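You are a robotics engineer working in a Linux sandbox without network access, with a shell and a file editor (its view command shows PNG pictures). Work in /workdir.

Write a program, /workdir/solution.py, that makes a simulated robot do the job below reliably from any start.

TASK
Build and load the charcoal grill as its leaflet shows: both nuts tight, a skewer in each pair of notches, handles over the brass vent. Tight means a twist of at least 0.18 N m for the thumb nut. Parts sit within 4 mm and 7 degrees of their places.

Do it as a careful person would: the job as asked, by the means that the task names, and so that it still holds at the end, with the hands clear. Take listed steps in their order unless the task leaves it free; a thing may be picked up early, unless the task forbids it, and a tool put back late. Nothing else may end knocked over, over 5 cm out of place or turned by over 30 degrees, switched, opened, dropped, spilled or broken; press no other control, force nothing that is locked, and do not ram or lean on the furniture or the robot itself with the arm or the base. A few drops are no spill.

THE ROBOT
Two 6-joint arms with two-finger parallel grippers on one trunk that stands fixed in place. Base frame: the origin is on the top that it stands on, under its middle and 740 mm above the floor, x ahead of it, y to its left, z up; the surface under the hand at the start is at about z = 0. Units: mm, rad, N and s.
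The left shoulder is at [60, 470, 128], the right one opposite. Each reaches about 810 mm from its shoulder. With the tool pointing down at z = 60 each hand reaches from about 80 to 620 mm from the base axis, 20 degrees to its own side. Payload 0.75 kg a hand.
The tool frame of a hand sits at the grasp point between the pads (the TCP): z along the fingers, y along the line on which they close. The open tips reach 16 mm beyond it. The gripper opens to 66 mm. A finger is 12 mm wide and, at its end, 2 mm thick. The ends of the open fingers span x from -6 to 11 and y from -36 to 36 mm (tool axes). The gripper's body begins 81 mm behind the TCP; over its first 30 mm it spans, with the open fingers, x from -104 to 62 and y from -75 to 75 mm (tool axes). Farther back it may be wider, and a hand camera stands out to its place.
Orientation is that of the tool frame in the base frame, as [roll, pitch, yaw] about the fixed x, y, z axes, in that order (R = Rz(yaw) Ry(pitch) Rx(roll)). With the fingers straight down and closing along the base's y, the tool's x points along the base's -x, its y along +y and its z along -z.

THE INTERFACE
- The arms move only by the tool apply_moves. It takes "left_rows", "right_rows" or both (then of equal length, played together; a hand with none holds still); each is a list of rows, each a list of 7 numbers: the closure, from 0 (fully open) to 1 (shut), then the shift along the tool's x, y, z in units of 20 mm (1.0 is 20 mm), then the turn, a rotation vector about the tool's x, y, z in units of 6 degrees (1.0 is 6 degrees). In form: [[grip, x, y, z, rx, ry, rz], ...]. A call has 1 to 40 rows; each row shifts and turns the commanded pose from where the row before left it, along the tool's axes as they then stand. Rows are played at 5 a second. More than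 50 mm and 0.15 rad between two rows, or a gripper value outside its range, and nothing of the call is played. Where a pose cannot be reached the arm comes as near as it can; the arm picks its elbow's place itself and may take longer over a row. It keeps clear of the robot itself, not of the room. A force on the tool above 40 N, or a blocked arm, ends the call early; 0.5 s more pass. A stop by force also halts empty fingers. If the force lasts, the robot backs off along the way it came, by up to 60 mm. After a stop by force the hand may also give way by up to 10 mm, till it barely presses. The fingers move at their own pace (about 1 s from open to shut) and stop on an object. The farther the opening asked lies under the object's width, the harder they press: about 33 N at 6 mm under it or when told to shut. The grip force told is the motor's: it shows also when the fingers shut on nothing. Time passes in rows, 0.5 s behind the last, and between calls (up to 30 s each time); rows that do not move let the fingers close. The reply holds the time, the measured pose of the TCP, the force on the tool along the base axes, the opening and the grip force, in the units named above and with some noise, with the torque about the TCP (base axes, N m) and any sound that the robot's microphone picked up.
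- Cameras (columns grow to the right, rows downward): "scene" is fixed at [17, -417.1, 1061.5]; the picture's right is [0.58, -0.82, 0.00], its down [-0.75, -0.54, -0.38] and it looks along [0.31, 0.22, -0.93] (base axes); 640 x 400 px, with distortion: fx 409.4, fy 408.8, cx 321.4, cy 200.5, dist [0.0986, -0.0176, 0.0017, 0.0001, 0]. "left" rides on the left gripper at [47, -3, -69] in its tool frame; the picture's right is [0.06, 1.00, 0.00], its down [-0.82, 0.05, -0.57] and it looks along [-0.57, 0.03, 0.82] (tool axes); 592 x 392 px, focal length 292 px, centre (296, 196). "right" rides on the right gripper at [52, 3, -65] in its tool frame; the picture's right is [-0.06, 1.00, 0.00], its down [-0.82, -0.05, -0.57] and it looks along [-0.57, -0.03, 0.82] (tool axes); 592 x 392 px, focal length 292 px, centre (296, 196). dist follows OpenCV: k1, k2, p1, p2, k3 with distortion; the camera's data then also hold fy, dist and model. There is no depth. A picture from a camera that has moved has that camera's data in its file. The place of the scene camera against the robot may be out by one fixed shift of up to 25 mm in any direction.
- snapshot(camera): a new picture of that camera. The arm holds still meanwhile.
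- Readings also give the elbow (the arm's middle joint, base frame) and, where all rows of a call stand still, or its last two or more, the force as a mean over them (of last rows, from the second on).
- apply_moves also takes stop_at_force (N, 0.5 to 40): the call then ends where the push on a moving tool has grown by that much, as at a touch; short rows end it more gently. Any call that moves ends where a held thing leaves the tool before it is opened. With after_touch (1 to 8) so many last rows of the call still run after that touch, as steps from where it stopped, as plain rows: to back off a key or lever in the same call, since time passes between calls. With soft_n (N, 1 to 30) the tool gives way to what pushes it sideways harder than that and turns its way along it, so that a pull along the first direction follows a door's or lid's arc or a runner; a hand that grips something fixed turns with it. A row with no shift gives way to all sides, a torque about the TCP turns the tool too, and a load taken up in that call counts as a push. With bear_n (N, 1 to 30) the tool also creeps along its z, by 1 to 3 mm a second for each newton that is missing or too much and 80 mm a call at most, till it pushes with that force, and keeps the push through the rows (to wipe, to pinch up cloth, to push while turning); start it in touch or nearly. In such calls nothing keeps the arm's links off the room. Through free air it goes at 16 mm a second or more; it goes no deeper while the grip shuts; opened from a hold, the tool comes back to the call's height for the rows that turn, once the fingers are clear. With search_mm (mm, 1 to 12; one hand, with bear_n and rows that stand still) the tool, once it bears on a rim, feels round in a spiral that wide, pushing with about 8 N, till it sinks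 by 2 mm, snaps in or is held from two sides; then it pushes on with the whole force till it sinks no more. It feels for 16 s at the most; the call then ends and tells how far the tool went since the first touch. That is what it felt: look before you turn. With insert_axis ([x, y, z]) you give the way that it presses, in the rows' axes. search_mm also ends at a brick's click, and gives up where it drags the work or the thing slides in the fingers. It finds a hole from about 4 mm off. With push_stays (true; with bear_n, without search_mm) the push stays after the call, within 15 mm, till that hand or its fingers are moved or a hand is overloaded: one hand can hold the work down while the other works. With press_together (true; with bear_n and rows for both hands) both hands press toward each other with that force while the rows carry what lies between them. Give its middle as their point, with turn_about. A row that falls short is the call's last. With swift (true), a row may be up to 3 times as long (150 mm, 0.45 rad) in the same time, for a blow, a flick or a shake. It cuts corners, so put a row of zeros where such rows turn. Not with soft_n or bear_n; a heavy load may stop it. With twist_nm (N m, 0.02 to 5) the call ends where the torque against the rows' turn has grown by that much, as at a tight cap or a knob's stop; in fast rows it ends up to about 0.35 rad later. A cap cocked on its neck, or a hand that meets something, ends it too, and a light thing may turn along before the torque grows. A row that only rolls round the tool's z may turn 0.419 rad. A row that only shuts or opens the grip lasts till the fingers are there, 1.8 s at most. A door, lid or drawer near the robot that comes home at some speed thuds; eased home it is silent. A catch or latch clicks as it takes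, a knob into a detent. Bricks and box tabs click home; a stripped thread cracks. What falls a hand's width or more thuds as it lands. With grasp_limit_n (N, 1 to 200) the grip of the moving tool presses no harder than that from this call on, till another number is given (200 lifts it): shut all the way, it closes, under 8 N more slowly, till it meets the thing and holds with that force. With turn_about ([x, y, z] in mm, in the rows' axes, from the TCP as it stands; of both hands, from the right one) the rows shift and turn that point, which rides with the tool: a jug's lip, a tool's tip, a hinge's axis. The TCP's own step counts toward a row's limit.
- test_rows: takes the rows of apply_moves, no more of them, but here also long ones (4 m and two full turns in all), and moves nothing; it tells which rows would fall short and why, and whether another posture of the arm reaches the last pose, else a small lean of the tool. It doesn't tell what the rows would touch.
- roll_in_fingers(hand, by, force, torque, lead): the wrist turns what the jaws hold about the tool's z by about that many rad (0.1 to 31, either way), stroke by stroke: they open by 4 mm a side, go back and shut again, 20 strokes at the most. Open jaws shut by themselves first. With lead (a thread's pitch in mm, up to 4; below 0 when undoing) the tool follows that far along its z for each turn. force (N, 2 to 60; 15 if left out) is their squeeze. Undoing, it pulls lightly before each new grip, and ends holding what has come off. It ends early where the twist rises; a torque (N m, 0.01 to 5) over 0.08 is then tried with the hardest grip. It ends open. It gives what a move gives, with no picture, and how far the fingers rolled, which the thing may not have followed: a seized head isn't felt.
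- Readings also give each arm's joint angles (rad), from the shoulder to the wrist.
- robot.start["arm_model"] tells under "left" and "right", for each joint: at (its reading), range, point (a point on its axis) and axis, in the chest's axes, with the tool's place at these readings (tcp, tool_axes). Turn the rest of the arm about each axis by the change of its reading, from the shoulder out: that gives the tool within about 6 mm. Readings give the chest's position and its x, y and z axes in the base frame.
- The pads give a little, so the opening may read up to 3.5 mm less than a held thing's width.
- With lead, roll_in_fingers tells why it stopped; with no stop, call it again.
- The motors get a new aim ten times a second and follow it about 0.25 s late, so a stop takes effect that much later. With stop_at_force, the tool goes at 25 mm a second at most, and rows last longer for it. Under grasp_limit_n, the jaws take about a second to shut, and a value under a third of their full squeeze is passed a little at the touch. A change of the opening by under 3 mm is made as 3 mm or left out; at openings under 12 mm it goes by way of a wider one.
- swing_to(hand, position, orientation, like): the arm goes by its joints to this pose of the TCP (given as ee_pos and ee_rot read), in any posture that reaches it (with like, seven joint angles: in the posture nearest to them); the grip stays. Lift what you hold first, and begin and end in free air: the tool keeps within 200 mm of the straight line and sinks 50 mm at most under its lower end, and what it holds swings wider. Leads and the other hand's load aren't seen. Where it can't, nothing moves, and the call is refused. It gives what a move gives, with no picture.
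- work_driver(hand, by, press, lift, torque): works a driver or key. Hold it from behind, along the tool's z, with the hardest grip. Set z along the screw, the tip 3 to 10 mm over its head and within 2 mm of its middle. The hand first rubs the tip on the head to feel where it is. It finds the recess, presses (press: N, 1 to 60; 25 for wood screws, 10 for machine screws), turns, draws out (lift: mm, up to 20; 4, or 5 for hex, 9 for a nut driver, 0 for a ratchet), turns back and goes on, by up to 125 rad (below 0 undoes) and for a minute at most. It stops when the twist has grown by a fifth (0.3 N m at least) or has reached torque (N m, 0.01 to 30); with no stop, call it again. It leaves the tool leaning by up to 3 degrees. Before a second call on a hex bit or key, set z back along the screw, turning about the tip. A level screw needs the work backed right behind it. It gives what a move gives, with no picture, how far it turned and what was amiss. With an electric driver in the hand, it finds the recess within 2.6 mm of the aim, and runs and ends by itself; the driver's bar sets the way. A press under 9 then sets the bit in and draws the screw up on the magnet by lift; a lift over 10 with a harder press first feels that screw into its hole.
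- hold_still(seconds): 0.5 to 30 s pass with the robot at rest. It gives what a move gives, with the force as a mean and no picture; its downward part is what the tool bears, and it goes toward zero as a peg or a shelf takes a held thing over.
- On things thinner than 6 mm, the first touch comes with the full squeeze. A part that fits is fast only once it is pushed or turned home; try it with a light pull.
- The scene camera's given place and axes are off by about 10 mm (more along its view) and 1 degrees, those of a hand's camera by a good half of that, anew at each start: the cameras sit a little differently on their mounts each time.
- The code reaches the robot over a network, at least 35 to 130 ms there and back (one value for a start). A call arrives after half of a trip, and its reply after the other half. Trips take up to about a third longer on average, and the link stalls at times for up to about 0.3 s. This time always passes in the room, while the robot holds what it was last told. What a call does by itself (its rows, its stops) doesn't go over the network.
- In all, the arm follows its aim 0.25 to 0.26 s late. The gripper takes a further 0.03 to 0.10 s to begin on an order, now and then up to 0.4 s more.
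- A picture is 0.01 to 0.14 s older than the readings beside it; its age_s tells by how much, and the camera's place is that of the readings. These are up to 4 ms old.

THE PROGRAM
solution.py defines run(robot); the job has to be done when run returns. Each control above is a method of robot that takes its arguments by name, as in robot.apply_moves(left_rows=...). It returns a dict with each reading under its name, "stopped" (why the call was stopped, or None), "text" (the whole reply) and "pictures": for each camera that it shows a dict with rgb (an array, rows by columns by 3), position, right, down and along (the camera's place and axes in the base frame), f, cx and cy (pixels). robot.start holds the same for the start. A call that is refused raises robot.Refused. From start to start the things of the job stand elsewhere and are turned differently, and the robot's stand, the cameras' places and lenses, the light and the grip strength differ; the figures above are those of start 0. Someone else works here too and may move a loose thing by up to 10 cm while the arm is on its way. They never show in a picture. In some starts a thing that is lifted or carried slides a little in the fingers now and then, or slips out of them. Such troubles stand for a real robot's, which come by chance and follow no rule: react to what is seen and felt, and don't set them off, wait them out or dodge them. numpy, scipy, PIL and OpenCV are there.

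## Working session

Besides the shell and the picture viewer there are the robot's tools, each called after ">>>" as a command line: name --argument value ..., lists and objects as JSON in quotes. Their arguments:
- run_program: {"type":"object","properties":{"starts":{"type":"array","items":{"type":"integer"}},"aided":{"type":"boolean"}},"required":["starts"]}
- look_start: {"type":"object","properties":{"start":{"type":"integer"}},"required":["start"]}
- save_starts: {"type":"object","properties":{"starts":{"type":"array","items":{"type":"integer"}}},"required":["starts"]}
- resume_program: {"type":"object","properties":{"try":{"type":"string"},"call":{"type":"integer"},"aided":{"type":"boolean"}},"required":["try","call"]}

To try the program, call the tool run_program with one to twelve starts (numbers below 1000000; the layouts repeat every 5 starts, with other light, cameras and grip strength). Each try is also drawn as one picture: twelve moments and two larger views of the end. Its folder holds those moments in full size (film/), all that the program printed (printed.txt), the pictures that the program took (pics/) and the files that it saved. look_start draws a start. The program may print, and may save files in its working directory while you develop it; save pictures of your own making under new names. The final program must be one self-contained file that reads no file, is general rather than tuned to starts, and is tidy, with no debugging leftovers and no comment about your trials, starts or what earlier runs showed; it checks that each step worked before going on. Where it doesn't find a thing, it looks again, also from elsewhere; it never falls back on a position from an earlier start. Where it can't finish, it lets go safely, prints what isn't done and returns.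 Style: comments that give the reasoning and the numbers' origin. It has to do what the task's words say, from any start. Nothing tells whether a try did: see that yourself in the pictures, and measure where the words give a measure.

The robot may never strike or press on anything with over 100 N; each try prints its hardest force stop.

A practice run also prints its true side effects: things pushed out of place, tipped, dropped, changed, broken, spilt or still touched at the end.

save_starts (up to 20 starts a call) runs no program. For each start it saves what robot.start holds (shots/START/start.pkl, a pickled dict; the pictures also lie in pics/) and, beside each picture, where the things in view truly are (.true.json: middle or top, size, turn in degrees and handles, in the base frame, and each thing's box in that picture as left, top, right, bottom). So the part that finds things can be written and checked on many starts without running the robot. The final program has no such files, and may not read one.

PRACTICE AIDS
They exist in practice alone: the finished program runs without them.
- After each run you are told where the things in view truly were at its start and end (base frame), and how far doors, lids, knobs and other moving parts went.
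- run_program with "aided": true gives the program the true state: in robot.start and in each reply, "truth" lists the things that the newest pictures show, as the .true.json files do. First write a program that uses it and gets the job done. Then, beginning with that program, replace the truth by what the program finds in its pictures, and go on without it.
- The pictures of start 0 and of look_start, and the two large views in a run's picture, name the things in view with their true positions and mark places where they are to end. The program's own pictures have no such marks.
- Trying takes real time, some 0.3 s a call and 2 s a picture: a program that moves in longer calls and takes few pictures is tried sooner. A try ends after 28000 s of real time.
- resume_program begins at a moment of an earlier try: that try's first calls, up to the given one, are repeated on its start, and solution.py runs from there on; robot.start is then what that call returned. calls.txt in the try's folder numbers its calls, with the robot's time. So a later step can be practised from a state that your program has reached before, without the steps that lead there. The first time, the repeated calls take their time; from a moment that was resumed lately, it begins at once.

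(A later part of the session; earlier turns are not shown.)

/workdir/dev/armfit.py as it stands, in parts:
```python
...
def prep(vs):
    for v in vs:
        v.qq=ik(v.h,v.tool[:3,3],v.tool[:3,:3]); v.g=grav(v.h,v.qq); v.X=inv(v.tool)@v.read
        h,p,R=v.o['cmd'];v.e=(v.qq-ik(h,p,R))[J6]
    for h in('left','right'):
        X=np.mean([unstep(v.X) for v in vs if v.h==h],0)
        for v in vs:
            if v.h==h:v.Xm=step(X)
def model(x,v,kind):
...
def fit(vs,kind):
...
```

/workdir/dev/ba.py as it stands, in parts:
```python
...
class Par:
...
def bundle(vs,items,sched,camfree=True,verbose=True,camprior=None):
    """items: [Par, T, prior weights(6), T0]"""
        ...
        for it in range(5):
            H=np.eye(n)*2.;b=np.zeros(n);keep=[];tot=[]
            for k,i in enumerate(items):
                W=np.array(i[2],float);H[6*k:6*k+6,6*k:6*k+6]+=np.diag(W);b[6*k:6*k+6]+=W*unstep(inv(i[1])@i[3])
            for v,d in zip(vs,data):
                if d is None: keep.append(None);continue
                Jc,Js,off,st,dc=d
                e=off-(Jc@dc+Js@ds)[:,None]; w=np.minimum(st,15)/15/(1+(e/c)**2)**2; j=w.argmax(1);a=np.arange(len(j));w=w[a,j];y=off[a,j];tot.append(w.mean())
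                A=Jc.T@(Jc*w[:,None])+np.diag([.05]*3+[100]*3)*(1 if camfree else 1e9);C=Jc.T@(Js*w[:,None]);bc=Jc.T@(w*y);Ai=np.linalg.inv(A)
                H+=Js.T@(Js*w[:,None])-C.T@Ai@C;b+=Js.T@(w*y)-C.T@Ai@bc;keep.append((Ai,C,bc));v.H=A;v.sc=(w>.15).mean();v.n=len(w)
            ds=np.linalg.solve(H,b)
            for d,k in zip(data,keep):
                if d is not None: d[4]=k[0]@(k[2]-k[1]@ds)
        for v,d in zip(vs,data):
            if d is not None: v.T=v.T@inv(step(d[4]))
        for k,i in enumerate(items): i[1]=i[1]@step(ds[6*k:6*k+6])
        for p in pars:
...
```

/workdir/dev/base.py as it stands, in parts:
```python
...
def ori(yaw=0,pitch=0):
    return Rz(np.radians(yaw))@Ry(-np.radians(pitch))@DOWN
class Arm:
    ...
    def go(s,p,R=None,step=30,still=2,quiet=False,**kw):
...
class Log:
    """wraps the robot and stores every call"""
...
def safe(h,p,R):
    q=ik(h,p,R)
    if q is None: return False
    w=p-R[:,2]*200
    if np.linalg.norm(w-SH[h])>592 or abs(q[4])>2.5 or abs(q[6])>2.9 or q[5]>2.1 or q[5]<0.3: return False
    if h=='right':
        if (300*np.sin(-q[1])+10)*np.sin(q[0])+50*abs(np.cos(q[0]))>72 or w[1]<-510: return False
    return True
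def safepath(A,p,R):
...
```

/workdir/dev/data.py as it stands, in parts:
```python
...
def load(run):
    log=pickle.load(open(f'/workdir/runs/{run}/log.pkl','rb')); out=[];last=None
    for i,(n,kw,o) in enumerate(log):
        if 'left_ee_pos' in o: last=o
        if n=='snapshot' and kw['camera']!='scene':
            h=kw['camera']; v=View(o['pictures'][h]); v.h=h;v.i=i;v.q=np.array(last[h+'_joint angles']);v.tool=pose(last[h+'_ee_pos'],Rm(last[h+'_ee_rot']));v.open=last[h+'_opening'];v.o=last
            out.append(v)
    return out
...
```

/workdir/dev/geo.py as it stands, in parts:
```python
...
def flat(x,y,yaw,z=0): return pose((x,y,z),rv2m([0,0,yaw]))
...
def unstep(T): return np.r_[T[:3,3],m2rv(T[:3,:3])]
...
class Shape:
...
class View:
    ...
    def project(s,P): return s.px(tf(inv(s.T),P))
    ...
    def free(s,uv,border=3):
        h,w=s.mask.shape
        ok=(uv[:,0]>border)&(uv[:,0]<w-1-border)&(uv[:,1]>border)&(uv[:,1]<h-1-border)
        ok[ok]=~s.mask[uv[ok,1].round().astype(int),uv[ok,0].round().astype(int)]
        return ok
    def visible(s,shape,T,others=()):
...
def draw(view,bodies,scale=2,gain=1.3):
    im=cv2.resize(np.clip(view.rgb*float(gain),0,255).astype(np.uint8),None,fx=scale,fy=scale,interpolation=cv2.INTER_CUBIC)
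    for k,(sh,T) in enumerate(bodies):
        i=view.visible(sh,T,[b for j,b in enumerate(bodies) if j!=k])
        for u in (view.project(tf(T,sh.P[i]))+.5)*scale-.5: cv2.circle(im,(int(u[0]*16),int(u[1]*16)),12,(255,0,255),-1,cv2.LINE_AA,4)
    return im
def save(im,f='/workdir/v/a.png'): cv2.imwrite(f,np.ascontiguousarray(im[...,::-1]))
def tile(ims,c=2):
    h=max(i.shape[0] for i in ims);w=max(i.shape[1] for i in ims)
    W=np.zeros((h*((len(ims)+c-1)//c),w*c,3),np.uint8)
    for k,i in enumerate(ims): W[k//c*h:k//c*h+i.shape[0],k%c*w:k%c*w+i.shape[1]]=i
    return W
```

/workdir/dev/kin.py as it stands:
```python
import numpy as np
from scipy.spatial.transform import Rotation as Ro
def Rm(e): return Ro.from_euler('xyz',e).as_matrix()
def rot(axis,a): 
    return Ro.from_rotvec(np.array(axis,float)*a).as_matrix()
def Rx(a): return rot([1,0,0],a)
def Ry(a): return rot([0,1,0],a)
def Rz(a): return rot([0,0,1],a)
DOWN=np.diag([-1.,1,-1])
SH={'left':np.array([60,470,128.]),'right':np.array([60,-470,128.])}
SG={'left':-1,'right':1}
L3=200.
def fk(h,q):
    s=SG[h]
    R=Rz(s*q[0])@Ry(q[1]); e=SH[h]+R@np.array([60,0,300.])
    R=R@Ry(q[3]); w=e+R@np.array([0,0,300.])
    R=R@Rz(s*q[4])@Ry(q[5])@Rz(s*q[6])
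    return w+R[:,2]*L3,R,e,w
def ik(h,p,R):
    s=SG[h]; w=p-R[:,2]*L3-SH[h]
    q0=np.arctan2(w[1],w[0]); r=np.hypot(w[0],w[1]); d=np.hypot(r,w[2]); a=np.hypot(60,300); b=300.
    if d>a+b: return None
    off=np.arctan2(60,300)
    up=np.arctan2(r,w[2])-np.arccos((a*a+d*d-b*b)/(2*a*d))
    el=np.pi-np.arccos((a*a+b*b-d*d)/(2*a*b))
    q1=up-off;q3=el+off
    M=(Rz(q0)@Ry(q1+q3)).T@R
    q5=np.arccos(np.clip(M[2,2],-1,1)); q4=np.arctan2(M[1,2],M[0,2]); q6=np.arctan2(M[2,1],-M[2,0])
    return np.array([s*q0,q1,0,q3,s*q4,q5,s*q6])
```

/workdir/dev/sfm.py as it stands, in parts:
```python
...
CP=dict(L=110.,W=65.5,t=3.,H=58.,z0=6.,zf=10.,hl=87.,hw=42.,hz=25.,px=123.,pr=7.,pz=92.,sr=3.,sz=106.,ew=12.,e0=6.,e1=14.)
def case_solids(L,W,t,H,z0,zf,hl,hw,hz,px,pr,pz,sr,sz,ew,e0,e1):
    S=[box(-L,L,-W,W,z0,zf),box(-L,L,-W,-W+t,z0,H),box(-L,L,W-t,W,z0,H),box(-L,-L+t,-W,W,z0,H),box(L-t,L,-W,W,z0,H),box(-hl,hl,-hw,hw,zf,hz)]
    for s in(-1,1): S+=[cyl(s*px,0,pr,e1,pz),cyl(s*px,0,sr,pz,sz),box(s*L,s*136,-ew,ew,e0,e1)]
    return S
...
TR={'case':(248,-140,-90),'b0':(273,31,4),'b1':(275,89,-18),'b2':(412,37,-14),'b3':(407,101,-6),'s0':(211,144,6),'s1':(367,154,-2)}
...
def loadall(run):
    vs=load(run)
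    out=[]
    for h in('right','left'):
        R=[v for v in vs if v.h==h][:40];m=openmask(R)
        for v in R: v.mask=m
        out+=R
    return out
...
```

```bash
cd /workdir/dev && python3 - <<'E'
s=open('ba.py').read()
s=s.replace("A=Jc.T@(Jc*w[:,None])+np.diag([.05]*3+[100]*3)*(1 if camfree else 1e9);C=Jc.T@(Js*w[:,None]);bc=Jc.T@(w*y);Ai=np.linalg.inv(A)",
"A0=Jc.T@(Jc*w[:,None])+np.diag([.05]*3+[100]*3);A=A0+(0 if camprior is None else np.diag(camprior));C=Jc.T@(Js*w[:,None]);bc=Jc.T@(w*y)+(0 if camprior is None else camprior*unstep(inv(v.T0)@v.T));Ai=np.linalg.inv(A)")
s=s.replace("v.H=A;","v.H=A0;")
open('ba.py','w').write(s)
E
cat > ba2.py <<'E'
from armfit import *
runs=['006_start5','006_start10','006_start15']
D=pickle.load(open('ba1.pkl','rb'));k=0;groups=[];vs=[]
for r in runs:
    V=loadall(r);prep(V)
    for v in V: v.T,v.H,v.sc=D['T'][k],D['H'][k],D['sc'][k];k+=1
    groups+=[[v for v in V if v.h==h] for h in('right','left')];vs+=V
cp=D['cp'];cp.update(hl=87.5,hw=42.5,hz=36,t=2.5,H=60,z0=10)
case=Par(case_solids,cp,[k for k in CP if k not in('zf',)],4)
bf=lambda l,w,h:[box(-l,l,-w,w,0,h)]
lb=Par(bf,dict(l=53,w=9,h=78),[],4);sb=Par(bf,dict(l=43,w=9,h=78),[],4)
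items=[[case if k=='case' else lb if k[0]=='b' else sb,T,[3e2,3e2,1e7,1e10,1e10,1e6],flat(*TR[k][:2],np.radians(TR[k][2]))] for k,T in zip(TR,D['bodies'])]
for rnd in range(3):
    for G in groups:
        x,E,c=fit([v for v in G if v.sc>.55],'qB');m=np.median(np.abs(E),0)
        if rnd==2:print(round(c),m[:3],np.degrees(m[3:]),x)
        for v in G: v.T0=model(x,v,'qB')[0];v.T=v.T0.copy()
    bundle(vs,items,[(6,2.5),(4,1.5),(3,1)] if rnd==0 else [(3,1),(3,.7)],camprior=np.array([30]*3+[3e6]*3))
pickle.dump(dict(T=[v.T for v in vs],H=[v.H for v in vs],sc=[v.sc for v in vs],cp=case.par,bodies=[i[1] for i in items]),open('ba2.pkl','wb'))
B=[(i[0].shape,i[1]) for i in items]
save(tile([draw(v,B,1.6) for v in (vs[3],vs[8],vs[14],vs[29])],2))
E
time python3 ba2.py
```

```text
Traceback (most recent call last):
  File "/workdir/dev/ba2.py", line 9, in <module>
    case=Par(case_solids,cp,[k for k in CP if k not in('zf',)],4)
  File "/workdir/dev/ba.py", line 4, in __init__
    s.fn,s.par,s.free,s.spacing,s.mute=fn,dict(par),list(free),spacing,mute; s.build()
                                                                             ~~~~~~~^^
  File "/workdir/dev/ba.py", line 6, in build
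    s.shape=sh=Shape(s.fn(**s.par),s.spacing,mute=s.mute); V=np.vstack(s.fn(**s.par)); s.dP=[]
               ~~~~~^^^^^^^^^^^^^^^^^^^^^^^^^^^^^^^^^^^^^
  File "/workdir/dev/geo.py", line 25, in __init__
    H=ConvexHull(V); E=H.equations
  File "scipy/spatial/_qhull.pyx", line 2492, in scipy.spatial._qhull.ConvexHull.__init__
  File "scipy/spatial/_qhull.pyx", line 356, in scipy.spatial._qhull._Qhull.__init__
scipy.spatial._qhull.QhullError: QH6154 Qhull precision error: Initial simplex is flat (facet 1 is coplanar with the interior point)

While executing:  | qhull i Qt
Options selected for Qhull 2020.2.r 2020/08/31:
  run-id 1280917279  incidence  Qtriangulate  _pre-merge  _zero-centrum
  _max-width 2.2e+02  Error-roundoff 1.5e-13  _one-merge 1e-12
  _near-inside 5.2e-12  Visible-distance 3e-13  U-max-coplanar 3e-13
  Width-outside 6e-13  _wide-facet 1.8e-12  _maxoutside 1.2e-12

precision problems (corrected unless 'Q0' or an error)
      2 degenerate hyperplanes recomputed with gaussian elimination
      2 nearly singular or axis-parallel hyperplanes
      2 zero divisors during back substitute
      3 zero divisors during gaussian elimination

The input to qhull appears to be less than 3 dimensional, or a
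computation has overflowed.

Qhull could not construct a clearly convex simplex from points:
- p1(v4): -1.1e+02   -65    10
- p2(v3): -1.1e+02    65    10
- p4(v2): 1.1e+02   -65    10
- p0(v1): -1.1e+02   -65    10

The center point is coplanar with a facet, or a vertex is coplanar
with a neighboring facet.  The maximum round off error for
computing distances is 1.5e-13.  The center point, facets and distances
to the center point are as follows:

center point      -55   -32.63       10

facet p2 p4 p0 distance=    0
facet p1 p4 p0 distance=  -33
facet p1 p2 p0 distance=  -55
facet p1 p2 p4 distance=    0

These points either have a maximum or minimum x-coordinate, or
they maximize the determinant for k coordinates.  Trial points
are first selected from points that maximize a coordinate.

The min and max coordinates for each dimension are:
  0:      -110       110  difference=  220
  1:    -65.27     65.27  difference= 130.5
  2:        10        10  difference=    0

If the input should be full dimensional, you have several options that
may determine an initial simplex:
  - use 'QJ'  to joggle the input and make it full dimensional
  - use 'QbB' to scale the points to the unit cube
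  - use 'QR0' to randomly rotate the input for different maximum points
  - use 'Qs'  to search all points for the initial simplex
  - use 'En'  to specify a maximum roundoff error less than 1.5e-13.
  - trace execution with 'T3' to see the determinant for each point.

If the input is lower dimensional:
  - use 'QJ' to joggle the input and make it full dimensional
  - use 'Qbk:0Bk:0' to delete coordinate k from the input.  You should
    pick the coordinate with the least range.  The hull will have the
    correct topology.
  - determine the flat containing the points, rotate the points
    into a coordinate plane, and delete the other coordinates.
  - add one or more points to make the input full dimensional.


real	0m3.990s
user	0m3.240s
sys	0m0.823s
```

View /workdir/v/a.png

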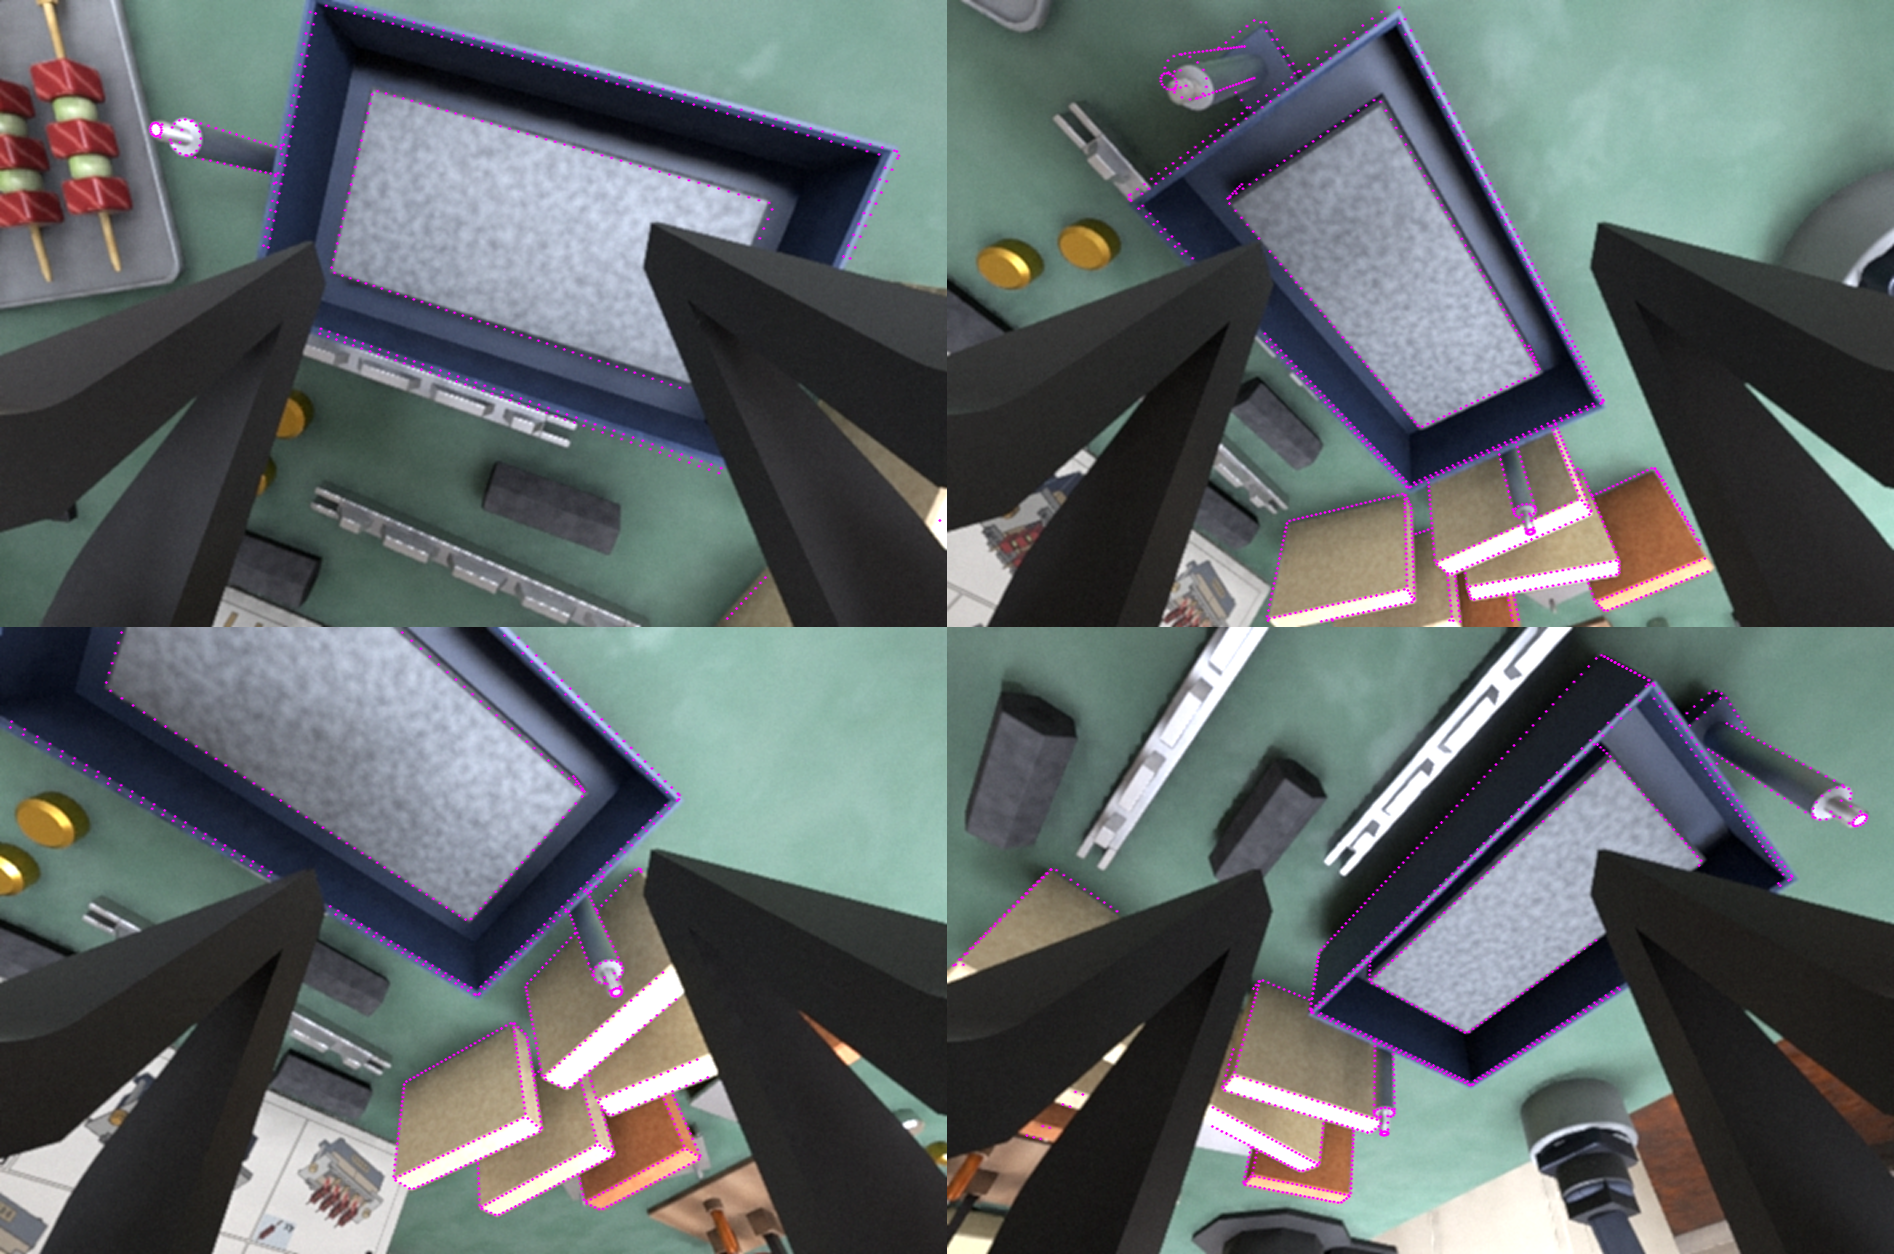

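```bash
cd /workdir/dev && sed -i 's/H=60,z0=10)/H=60,z0=9,zf=14)/' ba2.py && export OMP_NUM_THREADS=1 OPENBLAS_NUM_THREADS=1; time python3 ba2.py 2>&1 | tail -30
```

```text
6 2.5 0.772
4 1.5 0.693
3 1 0.62
{'L': (109.94, 0.02), 'W': (65.07, 0.01), 't': (1.73, 0.01), 'H': (59.97, 0.02), 'z0': (10.77, 0.06), 'hl': (86.29, 0.02), 'hw': (41.37, 0.01), 'hz': (41.66, 0.03), 'px': (125.05, 0.02), 'pr': (6.09, 0.01), 'pz': (95.43, 0.04), 'sr': (2.14, 0.02), 'sz': (108.04, 0.04), 'ew': (13.61, 0.04), 'e0': (11.51, 0.25), 'e1': (20.93, 0.11)}
3 1 0.624
3 0.7 0.554
{'L': (110.31, 0.02), 'W': (65.36, 0.01), 't': (2.24, 0.01), 'H': (60.46, 0.02), 'z0': (11.71, 0.06), 'hl': (86.24, 0.02), 'hw': (41.31, 0.01), 'hz': (41.67, 0.03), 'px': (125.0, 0.02), 'pr': (6.1, 0.01), 'pz': (95.46, 0.04), 'sr': (2.11, 0.02), 'sz': (108.08, 0.04), 'ew': (13.63, 0.04), 'e0': (11.42, 0.28), 'e1': (21.1, 0.13)}
10 [0.07 0.07 0.08] [0.01 0.01 0.01] [-1.   -0.28 -0.68  6.38  1.5  -3.43  0.9  -3.02  1.73 -0.11  0.37 -1.01 -2.21 -2.59  0.93 -0.13  0.92 -2.3 ]
7 [0.05 0.06 0.06] [0.01 0.01 0.01] [ -0.18  -0.55  -1.59   1.75  -3.12   0.07 -10.22   1.77  -0.04   0.53   1.02   0.18   4.81   2.57  -1.84  -0.52   1.62  -1.82]
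10 [0.1  0.11 0.07] [0.02 0.01 0.01] [-0.95  0.48 -0.59  6.29  1.4  -3.9   1.19 -3.26  2.51  0.52  0.08 -0.95 -1.48  2.07 15.86 -0.75  2.37 -2.25]
8 [0.06 0.06 0.05] [0.01 0.01 0.01] [ -0.17  -0.7   -1.58   1.72  -3.18   1.86 -10.24   1.89   0.44   0.68   1.17   0.17  -2.5    4.1    1.69  -0.45   0.91  -0.15]
12 [0.1 0.1 0.1] [0.02 0.02 0.01] [-0.99 -0.21 -0.67  6.38  1.57 -3.09  1.27 -3.21  0.87  0.2   0.34 -0.99  0.39 -0.47  5.12  0.31  1.51 -2.94]
7 [0.05 0.04 0.04] [0.02 0.01 0.01] [ -0.13  -0.39  -1.61   1.68  -3.18   2.31 -10.17   2.12  -0.03   0.37   0.96   0.13  -1.75   1.89   0.24   0.56   1.04  -1.06]
3 1 0.633
3 0.7 0.568
{'L': (110.36, 0.02), 'W': (65.51, 0.01), 't': (2.95, 0.01), 'H': (61.59, 0.02), 'z0': (11.92, 0.06), 'hl': (86.21, 0.02), 'hw': (41.27, 0.01), 'hz': (41.68, 0.03), 'px': (124.99, 0.02), 'pr': (6.1, 0.01), 'pz': (95.48, 0.04), 'sr': (2.1, 0.02), 'sz': (108.1, 0.04), 'ew': (13.63, 0.04), 'e0': (11.38, 0.28), 'e1': (21.08, 0.13)}
real	0m43.447s
user	0m41.550s
sys	0m0.852s
```

```bash
cd /workdir/dev && cat > ba3.py <<'E'
from armfit import *
runs=['006_start5','006_start10','006_start15']
D=pickle.load(open('ba2.pkl','rb'));k=0;groups=[];vs=[]
for r in runs:
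    V=loadall(r);prep(V)
    for v in V: v.T,v.H,v.sc=D['T'][k],D['H'][k],D['sc'][k];k+=1
    groups+=[[v for v in V if v.h==h] for h in('right','left')];vs+=V
def crop(v,P,size,bodies=None,out=320,gain=1.4):
    u=v.project(np.array([P],float))[0];d=np.linalg.norm(v.T[:3,3]-P);hw=size/d*v.f/2;s=out/2/hw
    M=np.array([[s,0,out/2-s*u[0]],[0,s,out/2-s*u[1]]])
    im=cv2.warpAffine(np.clip(v.rgb*float(gain),0,255).astype(np.uint8),M,(out,out),flags=cv2.INTER_CUBIC)
    for k,(sh,T) in enumerate(bodies or []):
        i=v.visible(sh,T,[b for j,b in enumerate(bodies) if j!=k])
        for p in v.project(tf(T,sh.P[i]))@M[:,:2].T+M[:,2]: cv2.circle(im,(int(p[0]*16),int(p[1]*16)),14,(255,0,255),-1,cv2.LINE_AA,4)
    return im
def closest(vs,P,n):
    V=[v for v in vs if v.free(v.project(np.array([P],float)),25)[0] and tf(inv(v.T),P)[2]>0]
    return sorted(V,key=lambda v:np.linalg.norm(v.T[:3,3]-P))[:n]
if __name__=='__main__':
    T=D['bodies'][0];B=[(Shape(case_solids(**D['cp']),2),T)];ims=[]
    for P in [(125,0,100),(-125,0,100),(97,-52,52),(-97,-52,52)]:
        P=tf(T,P)
        for v in closest(vs,P,5): ims.append(crop(v,P,50,B))
    save(tile(ims,5))
E
python3 ba3.py
```

```text
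(no output)
```

View /workdir/v/a.png

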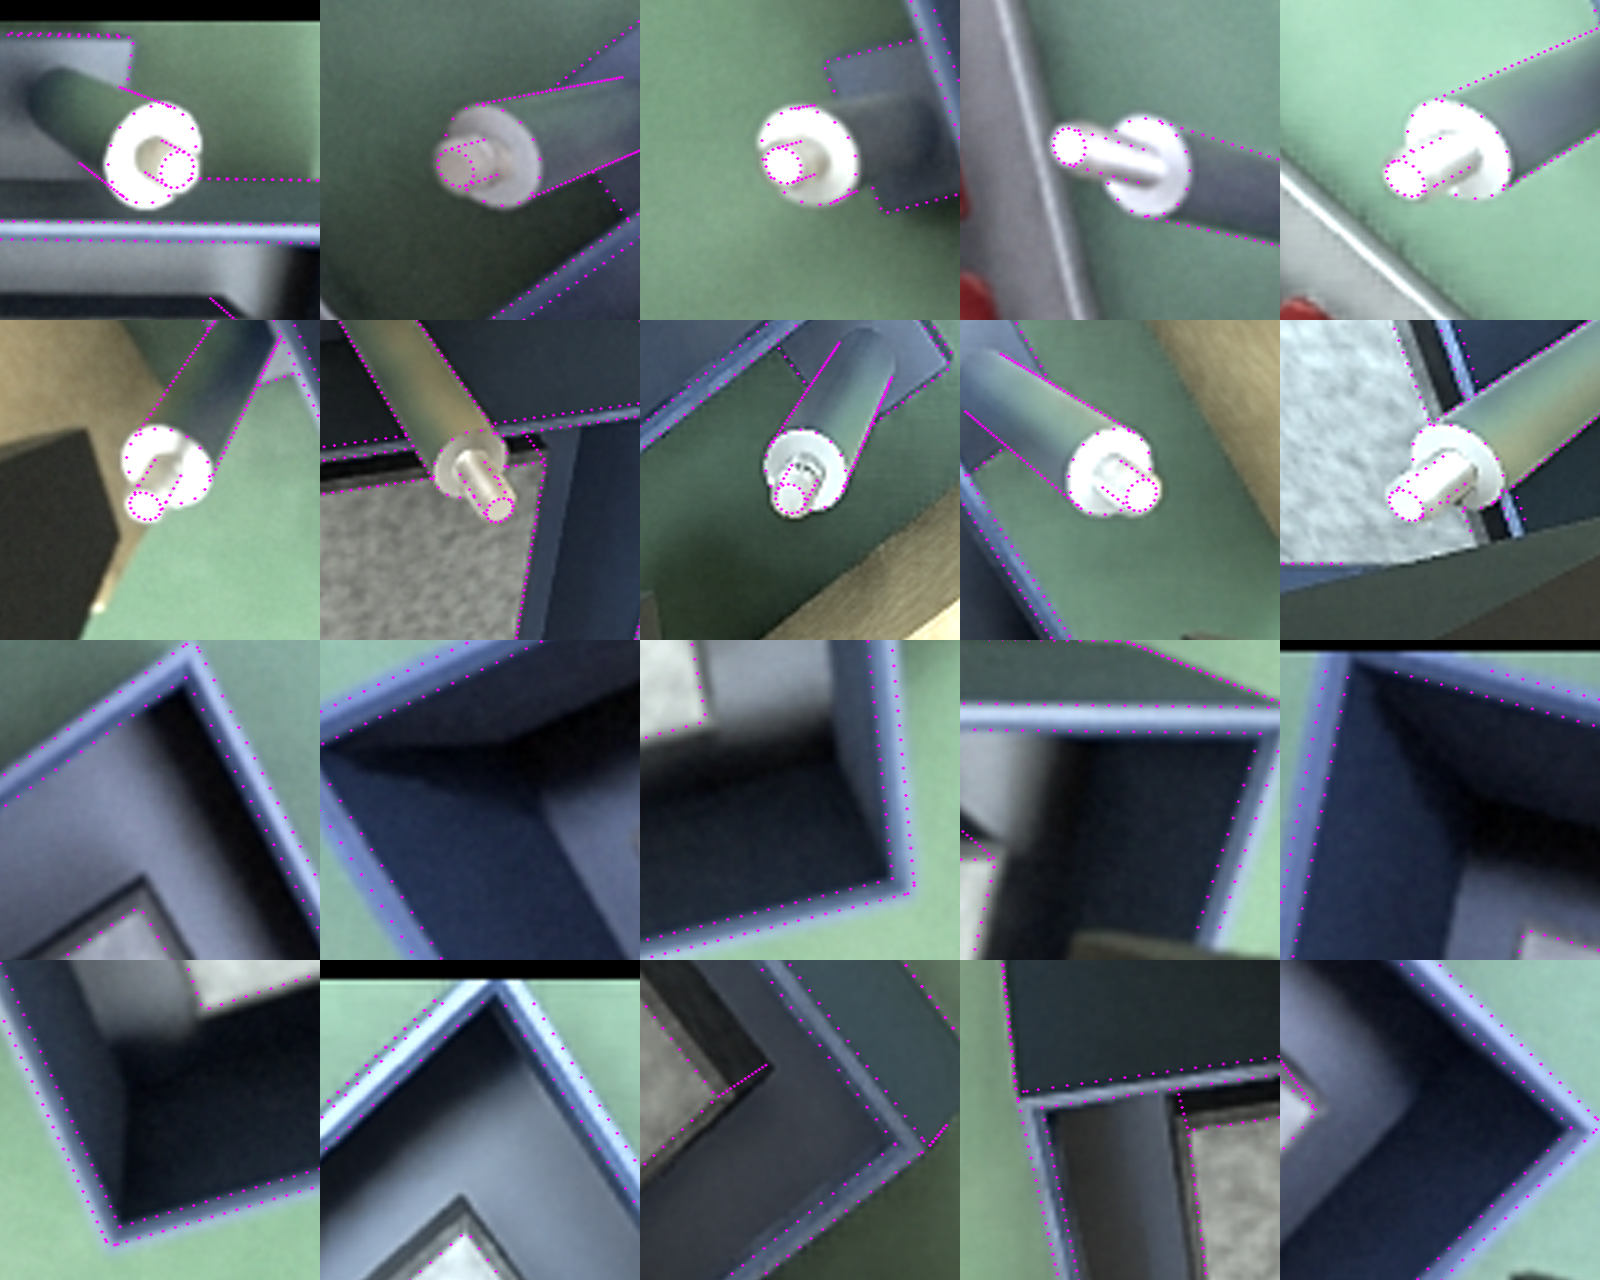

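```bash
cd /workdir/dev && cat > ba4.py <<'E'
from ba3 import *
def case2(L,W,t,tf_,H,cd,z0,zf,hl,hw,hz,hc,hd,px,pr,pz,sr,sz,sc,ew,e0,e1):
    S=[box(-L,L,-W,W,z0,zf)]
    for s in(-1,1):
        S.append(np.vstack([box(-L,L,s*W,s*(W-t),z0,H-cd),box(-L,L,s*W,s*(W-tf_),H,H)[::2]]))
        S.append(np.vstack([box(s*L,s*(L-t),-W,W,z0,H-cd),box(s*L,s*(L-tf_),-W,W,H,H)[::2]]))
    S.append(np.vstack([box(-hl,hl,-hw,hw,zf,hz-hd),box(-hl+hc,hl-hc,-hw+hc,hw-hc,hz,hz)[::2]]))
    for s in(-1,1): S+=[cyl(s*px,0,pr,e1,pz),np.vstack([cyl(s*px,0,sr,pz,sz-sc),cyl(s*px,0,sr-sc,sz,sz)[:16]]),box(s*L,s*136,-ew,ew,e0,e1)]
    return S
cp=dict(L=110.5,W=65.5,t=3,tf_=1.2,H=62,cd=2.5,z0=12,zf=17,hl=87.7,hw=42.7,hz=41.7,hc=1.5,hd=2,px=125,pr=6,pz=95.4,sr=2.5,sz=107.5,sc=.5,ew=13.6,e0=12,e1=21)
if __name__=='__main__':
  case=Par(case2,cp,[k for k in cp if k not in('zf','e0','sc')],4)
  bf=lambda l,w,h,c:[np.vstack([box(-l+c,l-c,-w,w,c,h-c),box(-l,l,-w+c,w-c,c,h-c),box(-l+c,l-c,-w+c,w-c,0,h)])]
  lb=Par(bf,dict(l=53,w=9,h=78,c=1),['l','w','h','c'],4);sb=Par(bf,dict(l=43,w=9,h=78,c=1),['l','w','h','c'],4)
  items=[[case if k=='case' else lb if k[0]=='b' else sb,T,[3e3,3e3,1e7,1e10,1e10,1e7],flat(*TR[k][:2],np.radians(TR[k][2]))] for k,T in zip(TR,D['bodies'])]
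  for rnd in range(2):
    for G in groups:
        x,E,c=fit([v for v in G if v.sc>.5],'qB')
        for v in G: v.T0=model(x,v,'qB')[0];v.T=v.T0.copy()
    bundle(vs,items,[(2,.6),(2,.5),(2,.4)],camprior=np.array([100]*3+[1e7]*3))
  for i in items: print(i[1][:3,3],yaw(i[1]))
  B=[(i[0].shape,i[1]) for i in items];ims=[]
  for P in [tf(items[1][1],(50,0,75)),tf(items[2][1],(50,0,75)),tf(items[2][1],(50,0,2))]:
        for v in closest(vs,P,5): ims.append(crop(v,P,40,None,gain=1))
  save(tile(ims,5))
E
export OMP_NUM_THREADS=1 OPENBLAS_NUM_THREADS=1; time python3 ba4.py 2>&1 | tail -14
```

```text
{'l': (42.22, 0.07), 'w': (8.38, 0.07), 'h': (77.24, 0.07), 'c': (-0.57, 0.07)}
2 0.6 0.489
2 0.5 0.471
2 0.4 0.394
{'L': (110.64, 0.01), 'W': (65.67, 0.01), 't': (3.25, 0.03), 'tf_': (2.08, 0.02), 'H': (63.77, 0.02), 'cd': (1.46, 0.12), 'z0': (12.74, 0.06), 'hl': (86.19, 0.04), 'hw': (41.19, 0.03), 'hz': (41.62, 0.03), 'hc': (-0.02, 0.04), 'hd': (0.83, 0.56), 'px': (124.91, 0.02), 'pr': (6.12, 0.01), 'pz': (95.51, 0.05), 'sr': (2.52, 0.02), 'sz': (108.16, 0.04), 'ew': (13.68, 0.05), 'e1': (21.16, 0.16)}
{'l': (52.11, 0.04), 'w': (7.94, 0.04), 'h': (76.83, 0.04), 'c': (-1.1, 0.04)}
{'l': (41.79, 0.06), 'w': (7.95, 0.06), 'h': (76.82, 0.07), 'c': (-1.01, 0.06)}
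[ 247.95 -140.07   -0.  ] -89.93443643773772
[273.12  30.92   0.  ] 3.9601551977297564
[275.1   89.07  -0.  ] -17.952129282176212
[412.    37.04  -0.  ] -14.070089450650254
[406.93 100.85  -0.  ] -5.879298800341721
[211.   144.04   0.  ] 5.9670506881940675
[366.95 154.12  -0.  ] -2.0516638510177425
real	0m34.308s
user	0m32.112s
sys	0m1.065s
```

```bash
cd /workdir/dev && cat > tomo.py <<'E'
from ba3 import *
def section(vs,T,axis,along,a0,a1,b0,b1,res=.2,out=480,bodies=None,mirror=False):
    """edges parallel to `axis`; picture axes are the two other axes"""
    ax=[i for i in range(3) if i!=axis];a=np.arange(a0,a1,res);b=np.arange(b1,b0,-res)
    A,Bq=np.meshgrid(a,b);acc=np.zeros(A.shape);cnt=np.zeros(A.shape)+1e-6
    for v in vs:
        if not hasattr(v,'gx'):
            im=np.sqrt(v.rgb.astype(np.float32)+6)*16;v.gx=cv2.Scharr(im,-1,1,0).astype(np.float16)/32;v.gy=cv2.Scharr(im,-1,0,1).astype(np.float16)/32
        gx=v.gx.astype(np.float32);gy=v.gy.astype(np.float32)
        for TT in ([T,T@flat(0,0,np.pi)] if mirror else [T]):
          M=inv(v.T)@TT
          for x in along:
            P=np.zeros(A.shape+(3,));P[...,axis]=x;P[...,ax[0]]=A;P[...,ax[1]]=Bq
            c=P.mean((0,1));cc=tf(M,c)
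            if cc[2]<40 or not v.free(v.px(cc[None]),8)[0]: continue
            t=v.px(cc+M[:3,axis])-v.px(cc);t/=np.linalg.norm(t);uv=v.px(tf(M,P)).astype(np.float32)
            g=cv2.remap(gx,uv[...,0],uv[...,1],cv2.INTER_CUBIC)*-t[1]+cv2.remap(gy,uv[...,0],uv[...,1],cv2.INTER_CUBIC)*t[0]
            g=np.linalg.norm(g,axis=2);w=(200/np.linalg.norm(cc))**2
            acc+=w*g/(g.max()+5);cnt+=w
        del v.gx,v.gy
    I=acc/cnt;I=(I-I.min())/(I.max()-I.min());s=out/max(I.shape)
    from scipy.ndimage import maximum_filter
    pk=np.argwhere((I==maximum_filter(I,7))&(I>.4));print([(round(float(a[j]),1),round(float(b[i]),1),round(float(I[i,j]),2)) for i,j in pk][:10])
    im=cv2.applyColorMap((cv2.resize(I,None,fx=s,fy=s)**2*255).astype(np.uint8),cv2.COLORMAP_INFERNO)[...,::-1].copy()
    for x in np.arange(np.ceil(a0/2)*2,a1,2): cv2.putText(im,str(int(x)),(int((x-a0)/res*s)-8,12),0,.35,(0,255,0))
    for y in np.arange(np.ceil(b0/2)*2,b1,2): cv2.putText(im,str(int(y)),(0,int((b1-y)/res*s)+4),0,.35,(0,255,0))
    return im
if __name__=='__main__':
    T=D['bodies'][0]
    save(tile([section(vs,T,0,[-70,-20,20,70],56,72,54,70),section(vs,T,0,[-70,-20,20,70],-72,-56,54,70),section(vs,T,1,[-30,30],102,118,54,70,mirror=True),
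      section(vs,T,0,[-60,0,60],35,51,32,48,mirror=True),section(vs,T,1,[-20,20],80,96,32,48,mirror=True),section(vs,T,0,[-60,0,60],38,70,4,36,.4,mirror=True),
      section(vs,D['bodies'][2],0,[-30,0,30],-12,12,64,88,.25),section(vs,D['bodies'][2],1,[0],45,61,70,86,mirror=True)],4))
E
export OMP_NUM_THREADS=1 OPENBLAS_NUM_THREADS=1; time python3 tomo.py
```

```text
[(65.8, 63.0, 1.0), (62.4, 62.0, 0.73), (64.2, 58.0, 0.6), (67.4, 54.4, 0.46)]
[(-63.6, 64.0, 0.84), (-62.4, 61.6, 1.0)]
[(108.8, 63.6, 0.62), (110.6, 63.6, 0.75), (107.4, 61.6, 1.0)]
[(41.2, 42.0, 1.0), (42.8, 38.8, 0.73)]
[(86.2, 41.6, 1.0)]
[(42.4, 36.0, 1.0), (47.6, 33.2, 0.41), (49.2, 30.8, 0.4), (49.2, 25.6, 0.42), (62.4, 18.0, 0.63), (65.2, 10.4, 0.49)]
[(-9.0, 78.0, 0.95), (9.0, 78.0, 1.0)]
[(53.2, 78.0, 1.0)]
real	0m39.984s
user	0m37.807s
sys	0m0.866s
```

View /workdir/v/a.png

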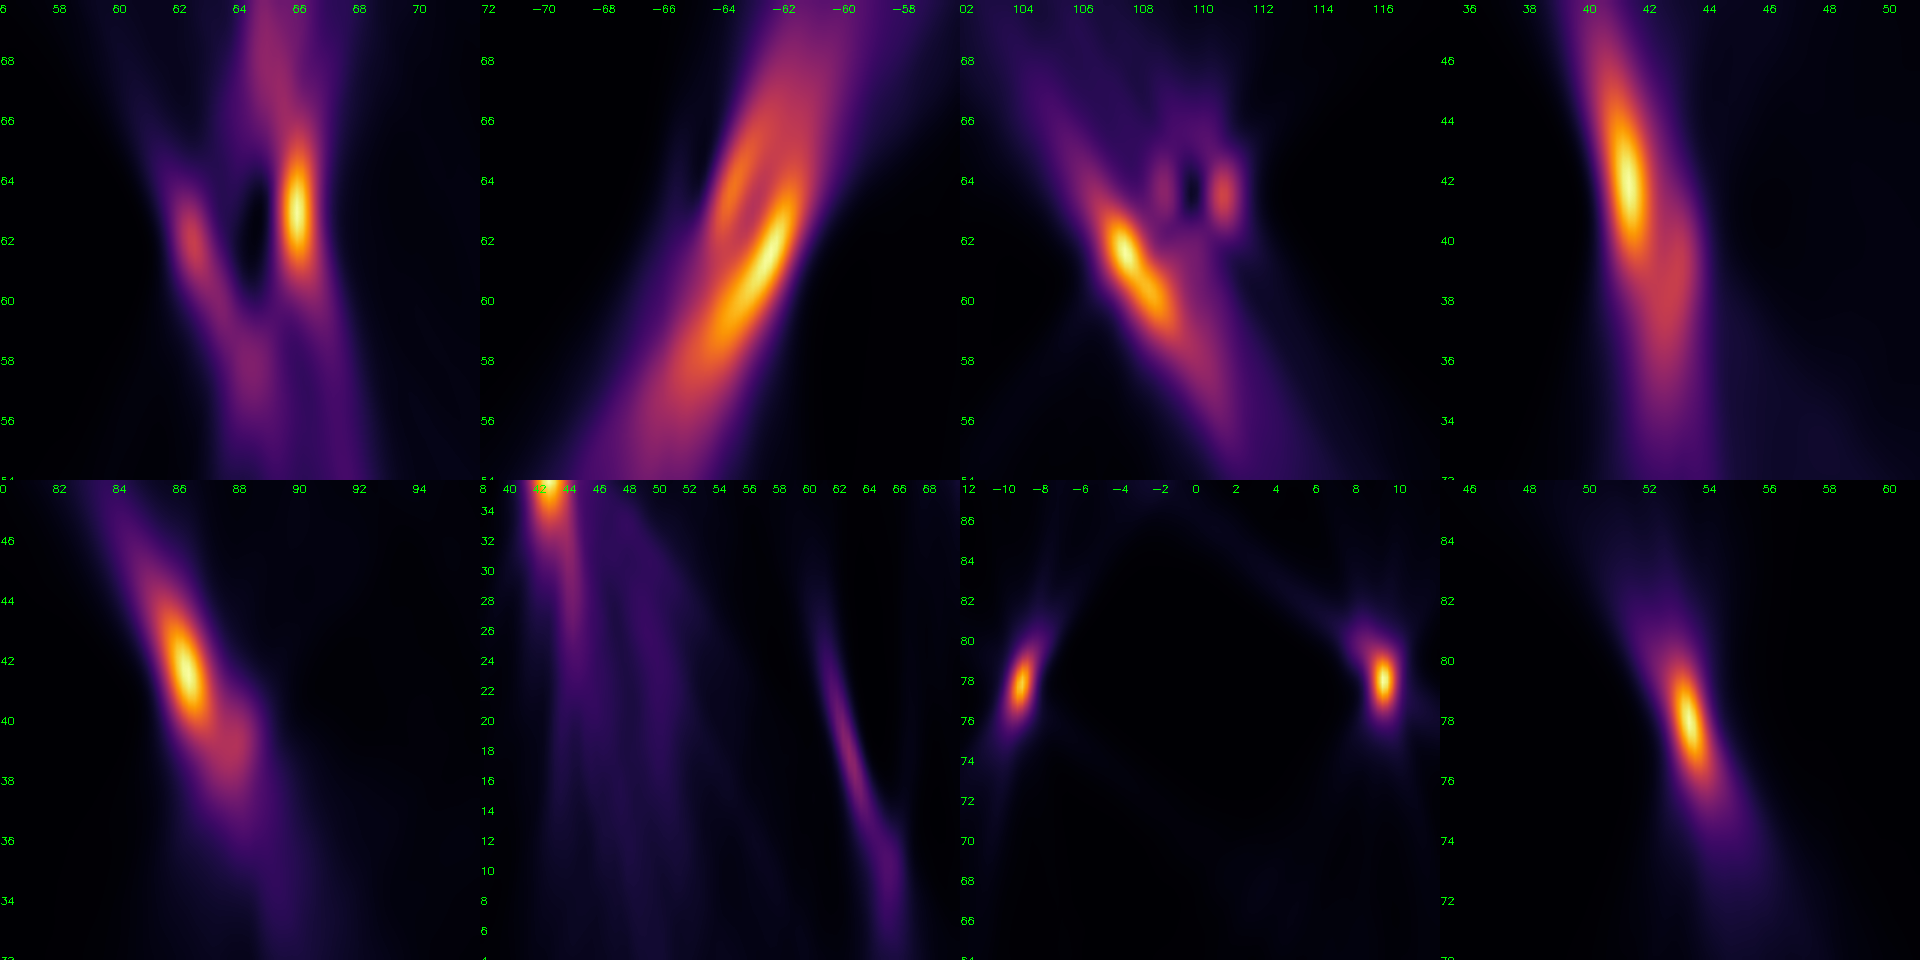

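```bash
cd /workdir && cat > solution.py <<'E'
import sys; sys.path.insert(0,'/workdir/dev')
from base import *
def run(robot):
    robot=Log(robot)
    L=Arm(robot,'left');Rr=Arm(robot,'right')
    rng=np.random.default_rng(1)
    L.go([330,200,300],ori(),quiet=True)
    Rr.go([330,-80,250],ori(),quiet=True)
    L.go([330,110,270],ori(-90,75),quiet=True)
    for g in (0,1):
        Rr.g=g
        for y in [0,45,90,135,180,135,90,45,0,-45,-90,-45,0]:
            Rr.go([330,-80,250],ori(y,0),quiet=True,still=3)
            robot.snapshot(camera='left')
    Rr.g=0
    L.go([300,250,280],ori(),quiet=True)
    H=np.array([[x,y,z] for x,y,z in [(11,36,16),(-6,36,16),(62,75,-81),(-104,75,-81),(62,75,-111),(-104,75,-111)] for y in(y,-y)],float)
    def clear(p,R):
        P=p+H@R.T
        if P[:,2].min()<45 or P[:,1].min()<-555: return False
        for x,y,z in P:
            if y>-330 and y<130 and x>510+z*.577: return False
            if 160<x<335 and -295<y<20 and z<130: return False
            if y>-10 and y<190 and z<100: return False
        return True
    def view(A,T,n,dist,yaws):
        k=0;tries=0
        while k<n and tries<20000:
            tries+=1
            R=ori(rng.uniform(*yaws),rng.uniform(-15,45));d=R@np.array([-0.3,0,0.954])
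            p=np.array(T,float)-d*rng.uniform(*dist)-R@np.array([47,0,-69])
            up=np.array([*p[:2],max(170,p[2])]) if np.linalg.norm(p[:2]-A.p[:2])>90 else p
            if not(clear(p,R) and safe(A.h,p,R) and safepath(A,up,R)): continue
            rv=Ro.from_matrix(A.R.T@R).as_rotvec()
            if not all(clear(A.p+(up-A.p)*t,A.R@Ro.from_rotvec(rv*t).as_matrix()) for t in np.linspace(.1,1,10)): continue
            A.go(up,R,quiet=True,still=0);A.go(p,R,quiet=True);robot.snapshot(camera=A.h);k+=1
        print(T,k,len(robot.log))
        A.go([*A.p[:2],170],quiet=True) if safepath(A,np.array([*A.p[:2],170]),A.R) else None
    Rr.go([400,-200,200],ori(),quiet=True)
    view(Rr,[432,-195,12],8,(125,160),(-60,130))
    view(Rr,[437,-125,12],8,(125,160),(-40,130))
    view(Rr,[405,-275,8],6,(125,150),(-60,130))
    view(Rr,[491,-469,10],14,(130,190),(-80,100))
    view(Rr,[285,-420,15],12,(130,190),(-120,120))
    Rr.go([330,-380,200],ori(),quiet=True)
    view(L,[425,244,14],14,(130,180),(-170,100))
    robot.save()
E
```

```text
(no output)
```

>>> run_program --starts '[5]'

```text
start 5: the program ran to its end; ended at 370 s after 250 calls; force stops 0; side effects: none; picture: runs/007_start5/film.png
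truly, at the start (base frame, mm): grill case middle [248.0, -140.0, 53.0], turned -90.0 degrees; long firebrick middle [273.0, 31.0, 39.0], turned 4.0 degrees; long firebrick middle [275.0, 89.0, 39.0], turned -18.0 degrees; long firebrick middle [412.0, 37.0, 39.0], turned -14.0 degrees; long firebrick middle [407.0, 101.0, 39.0], turned -6.0 degrees; short firebrick middle [211.0, 144.0, 39.0], turned 6.0 degrees; short firebrick middle [367.0, 154.0, 39.0], turned -2.0 degrees; fire grate middle [491.0, -469.0, 9.0], turned -76.0 degrees; charcoal log middle [483.0, -41.0, 13.0], turned 0.0 degrees; charcoal log middle [383.0, -89.0, 13.0], turned -1.0 degrees; charcoal log middle [482.0, -241.0, 13.0], turned 0.0 degrees; brick clamp middle [262.0, 220.0, 14.0], turned -80.0 degrees; brick clamp middle [425.0, 244.0, 14.0], turned -118.0 degrees; skewer rest middle [339.0, -194.0, 10.0], turned -91.0 degrees; skewer rest middle [437.0, -115.0, 10.0], turned -94.0 degrees; tuna skewer middle [254.0, -392.0, 15.0], turned -65.0 degrees
truly, at the end (base frame, mm): grill case middle [248.0, -140.0, 53.0], turned -90.0 degrees; long firebrick middle [273.0, 31.0, 39.0], turned 4.0 degrees; long firebrick middle [275.0, 89.0, 39.0], turned -18.0 degrees; long firebrick middle [412.0, 37.0, 39.0], turned -14.0 degrees; long firebrick middle [407.0, 101.0, 39.0], turned -6.0 degrees; short firebrick middle [211.0, 144.0, 39.0], turned 6.0 degrees; short firebrick middle [367.0, 154.0, 39.0], turned -2.0 degrees; fire grate middle [491.0, -469.0, 9.0], turned -76.0 degrees; charcoal log middle [483.0, -41.0, 13.0], turned 0.0 degrees; charcoal log middle [383.0, -89.0, 13.0], turned -1.0 degrees; charcoal log middle [482.0, -241.0, 13.0], turned 0.0 degrees; brick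 clamp middle [262.0, 220.0, 14.0], turned -80.0 degrees; brick clamp middle [425.0, 244.0, 14.0], turned -118.0 degrees; skewer rest middle [339.0, -194.0, 10.0], turned -91.0 degrees; skewer rest middle [437.0, -115.0, 10.0], turned -94.0 degrees; tuna skewer middle [254.0, -392.0, 15.0], turned -65.0 degrees
[432, -195, 12] 8 82
[437, -125, 12] 8 107
[405, -275, 8] 6 126
[491, -469, 10] 14 169
[285, -420, 15] 12 206
[425, 244, 14] 14 250
```

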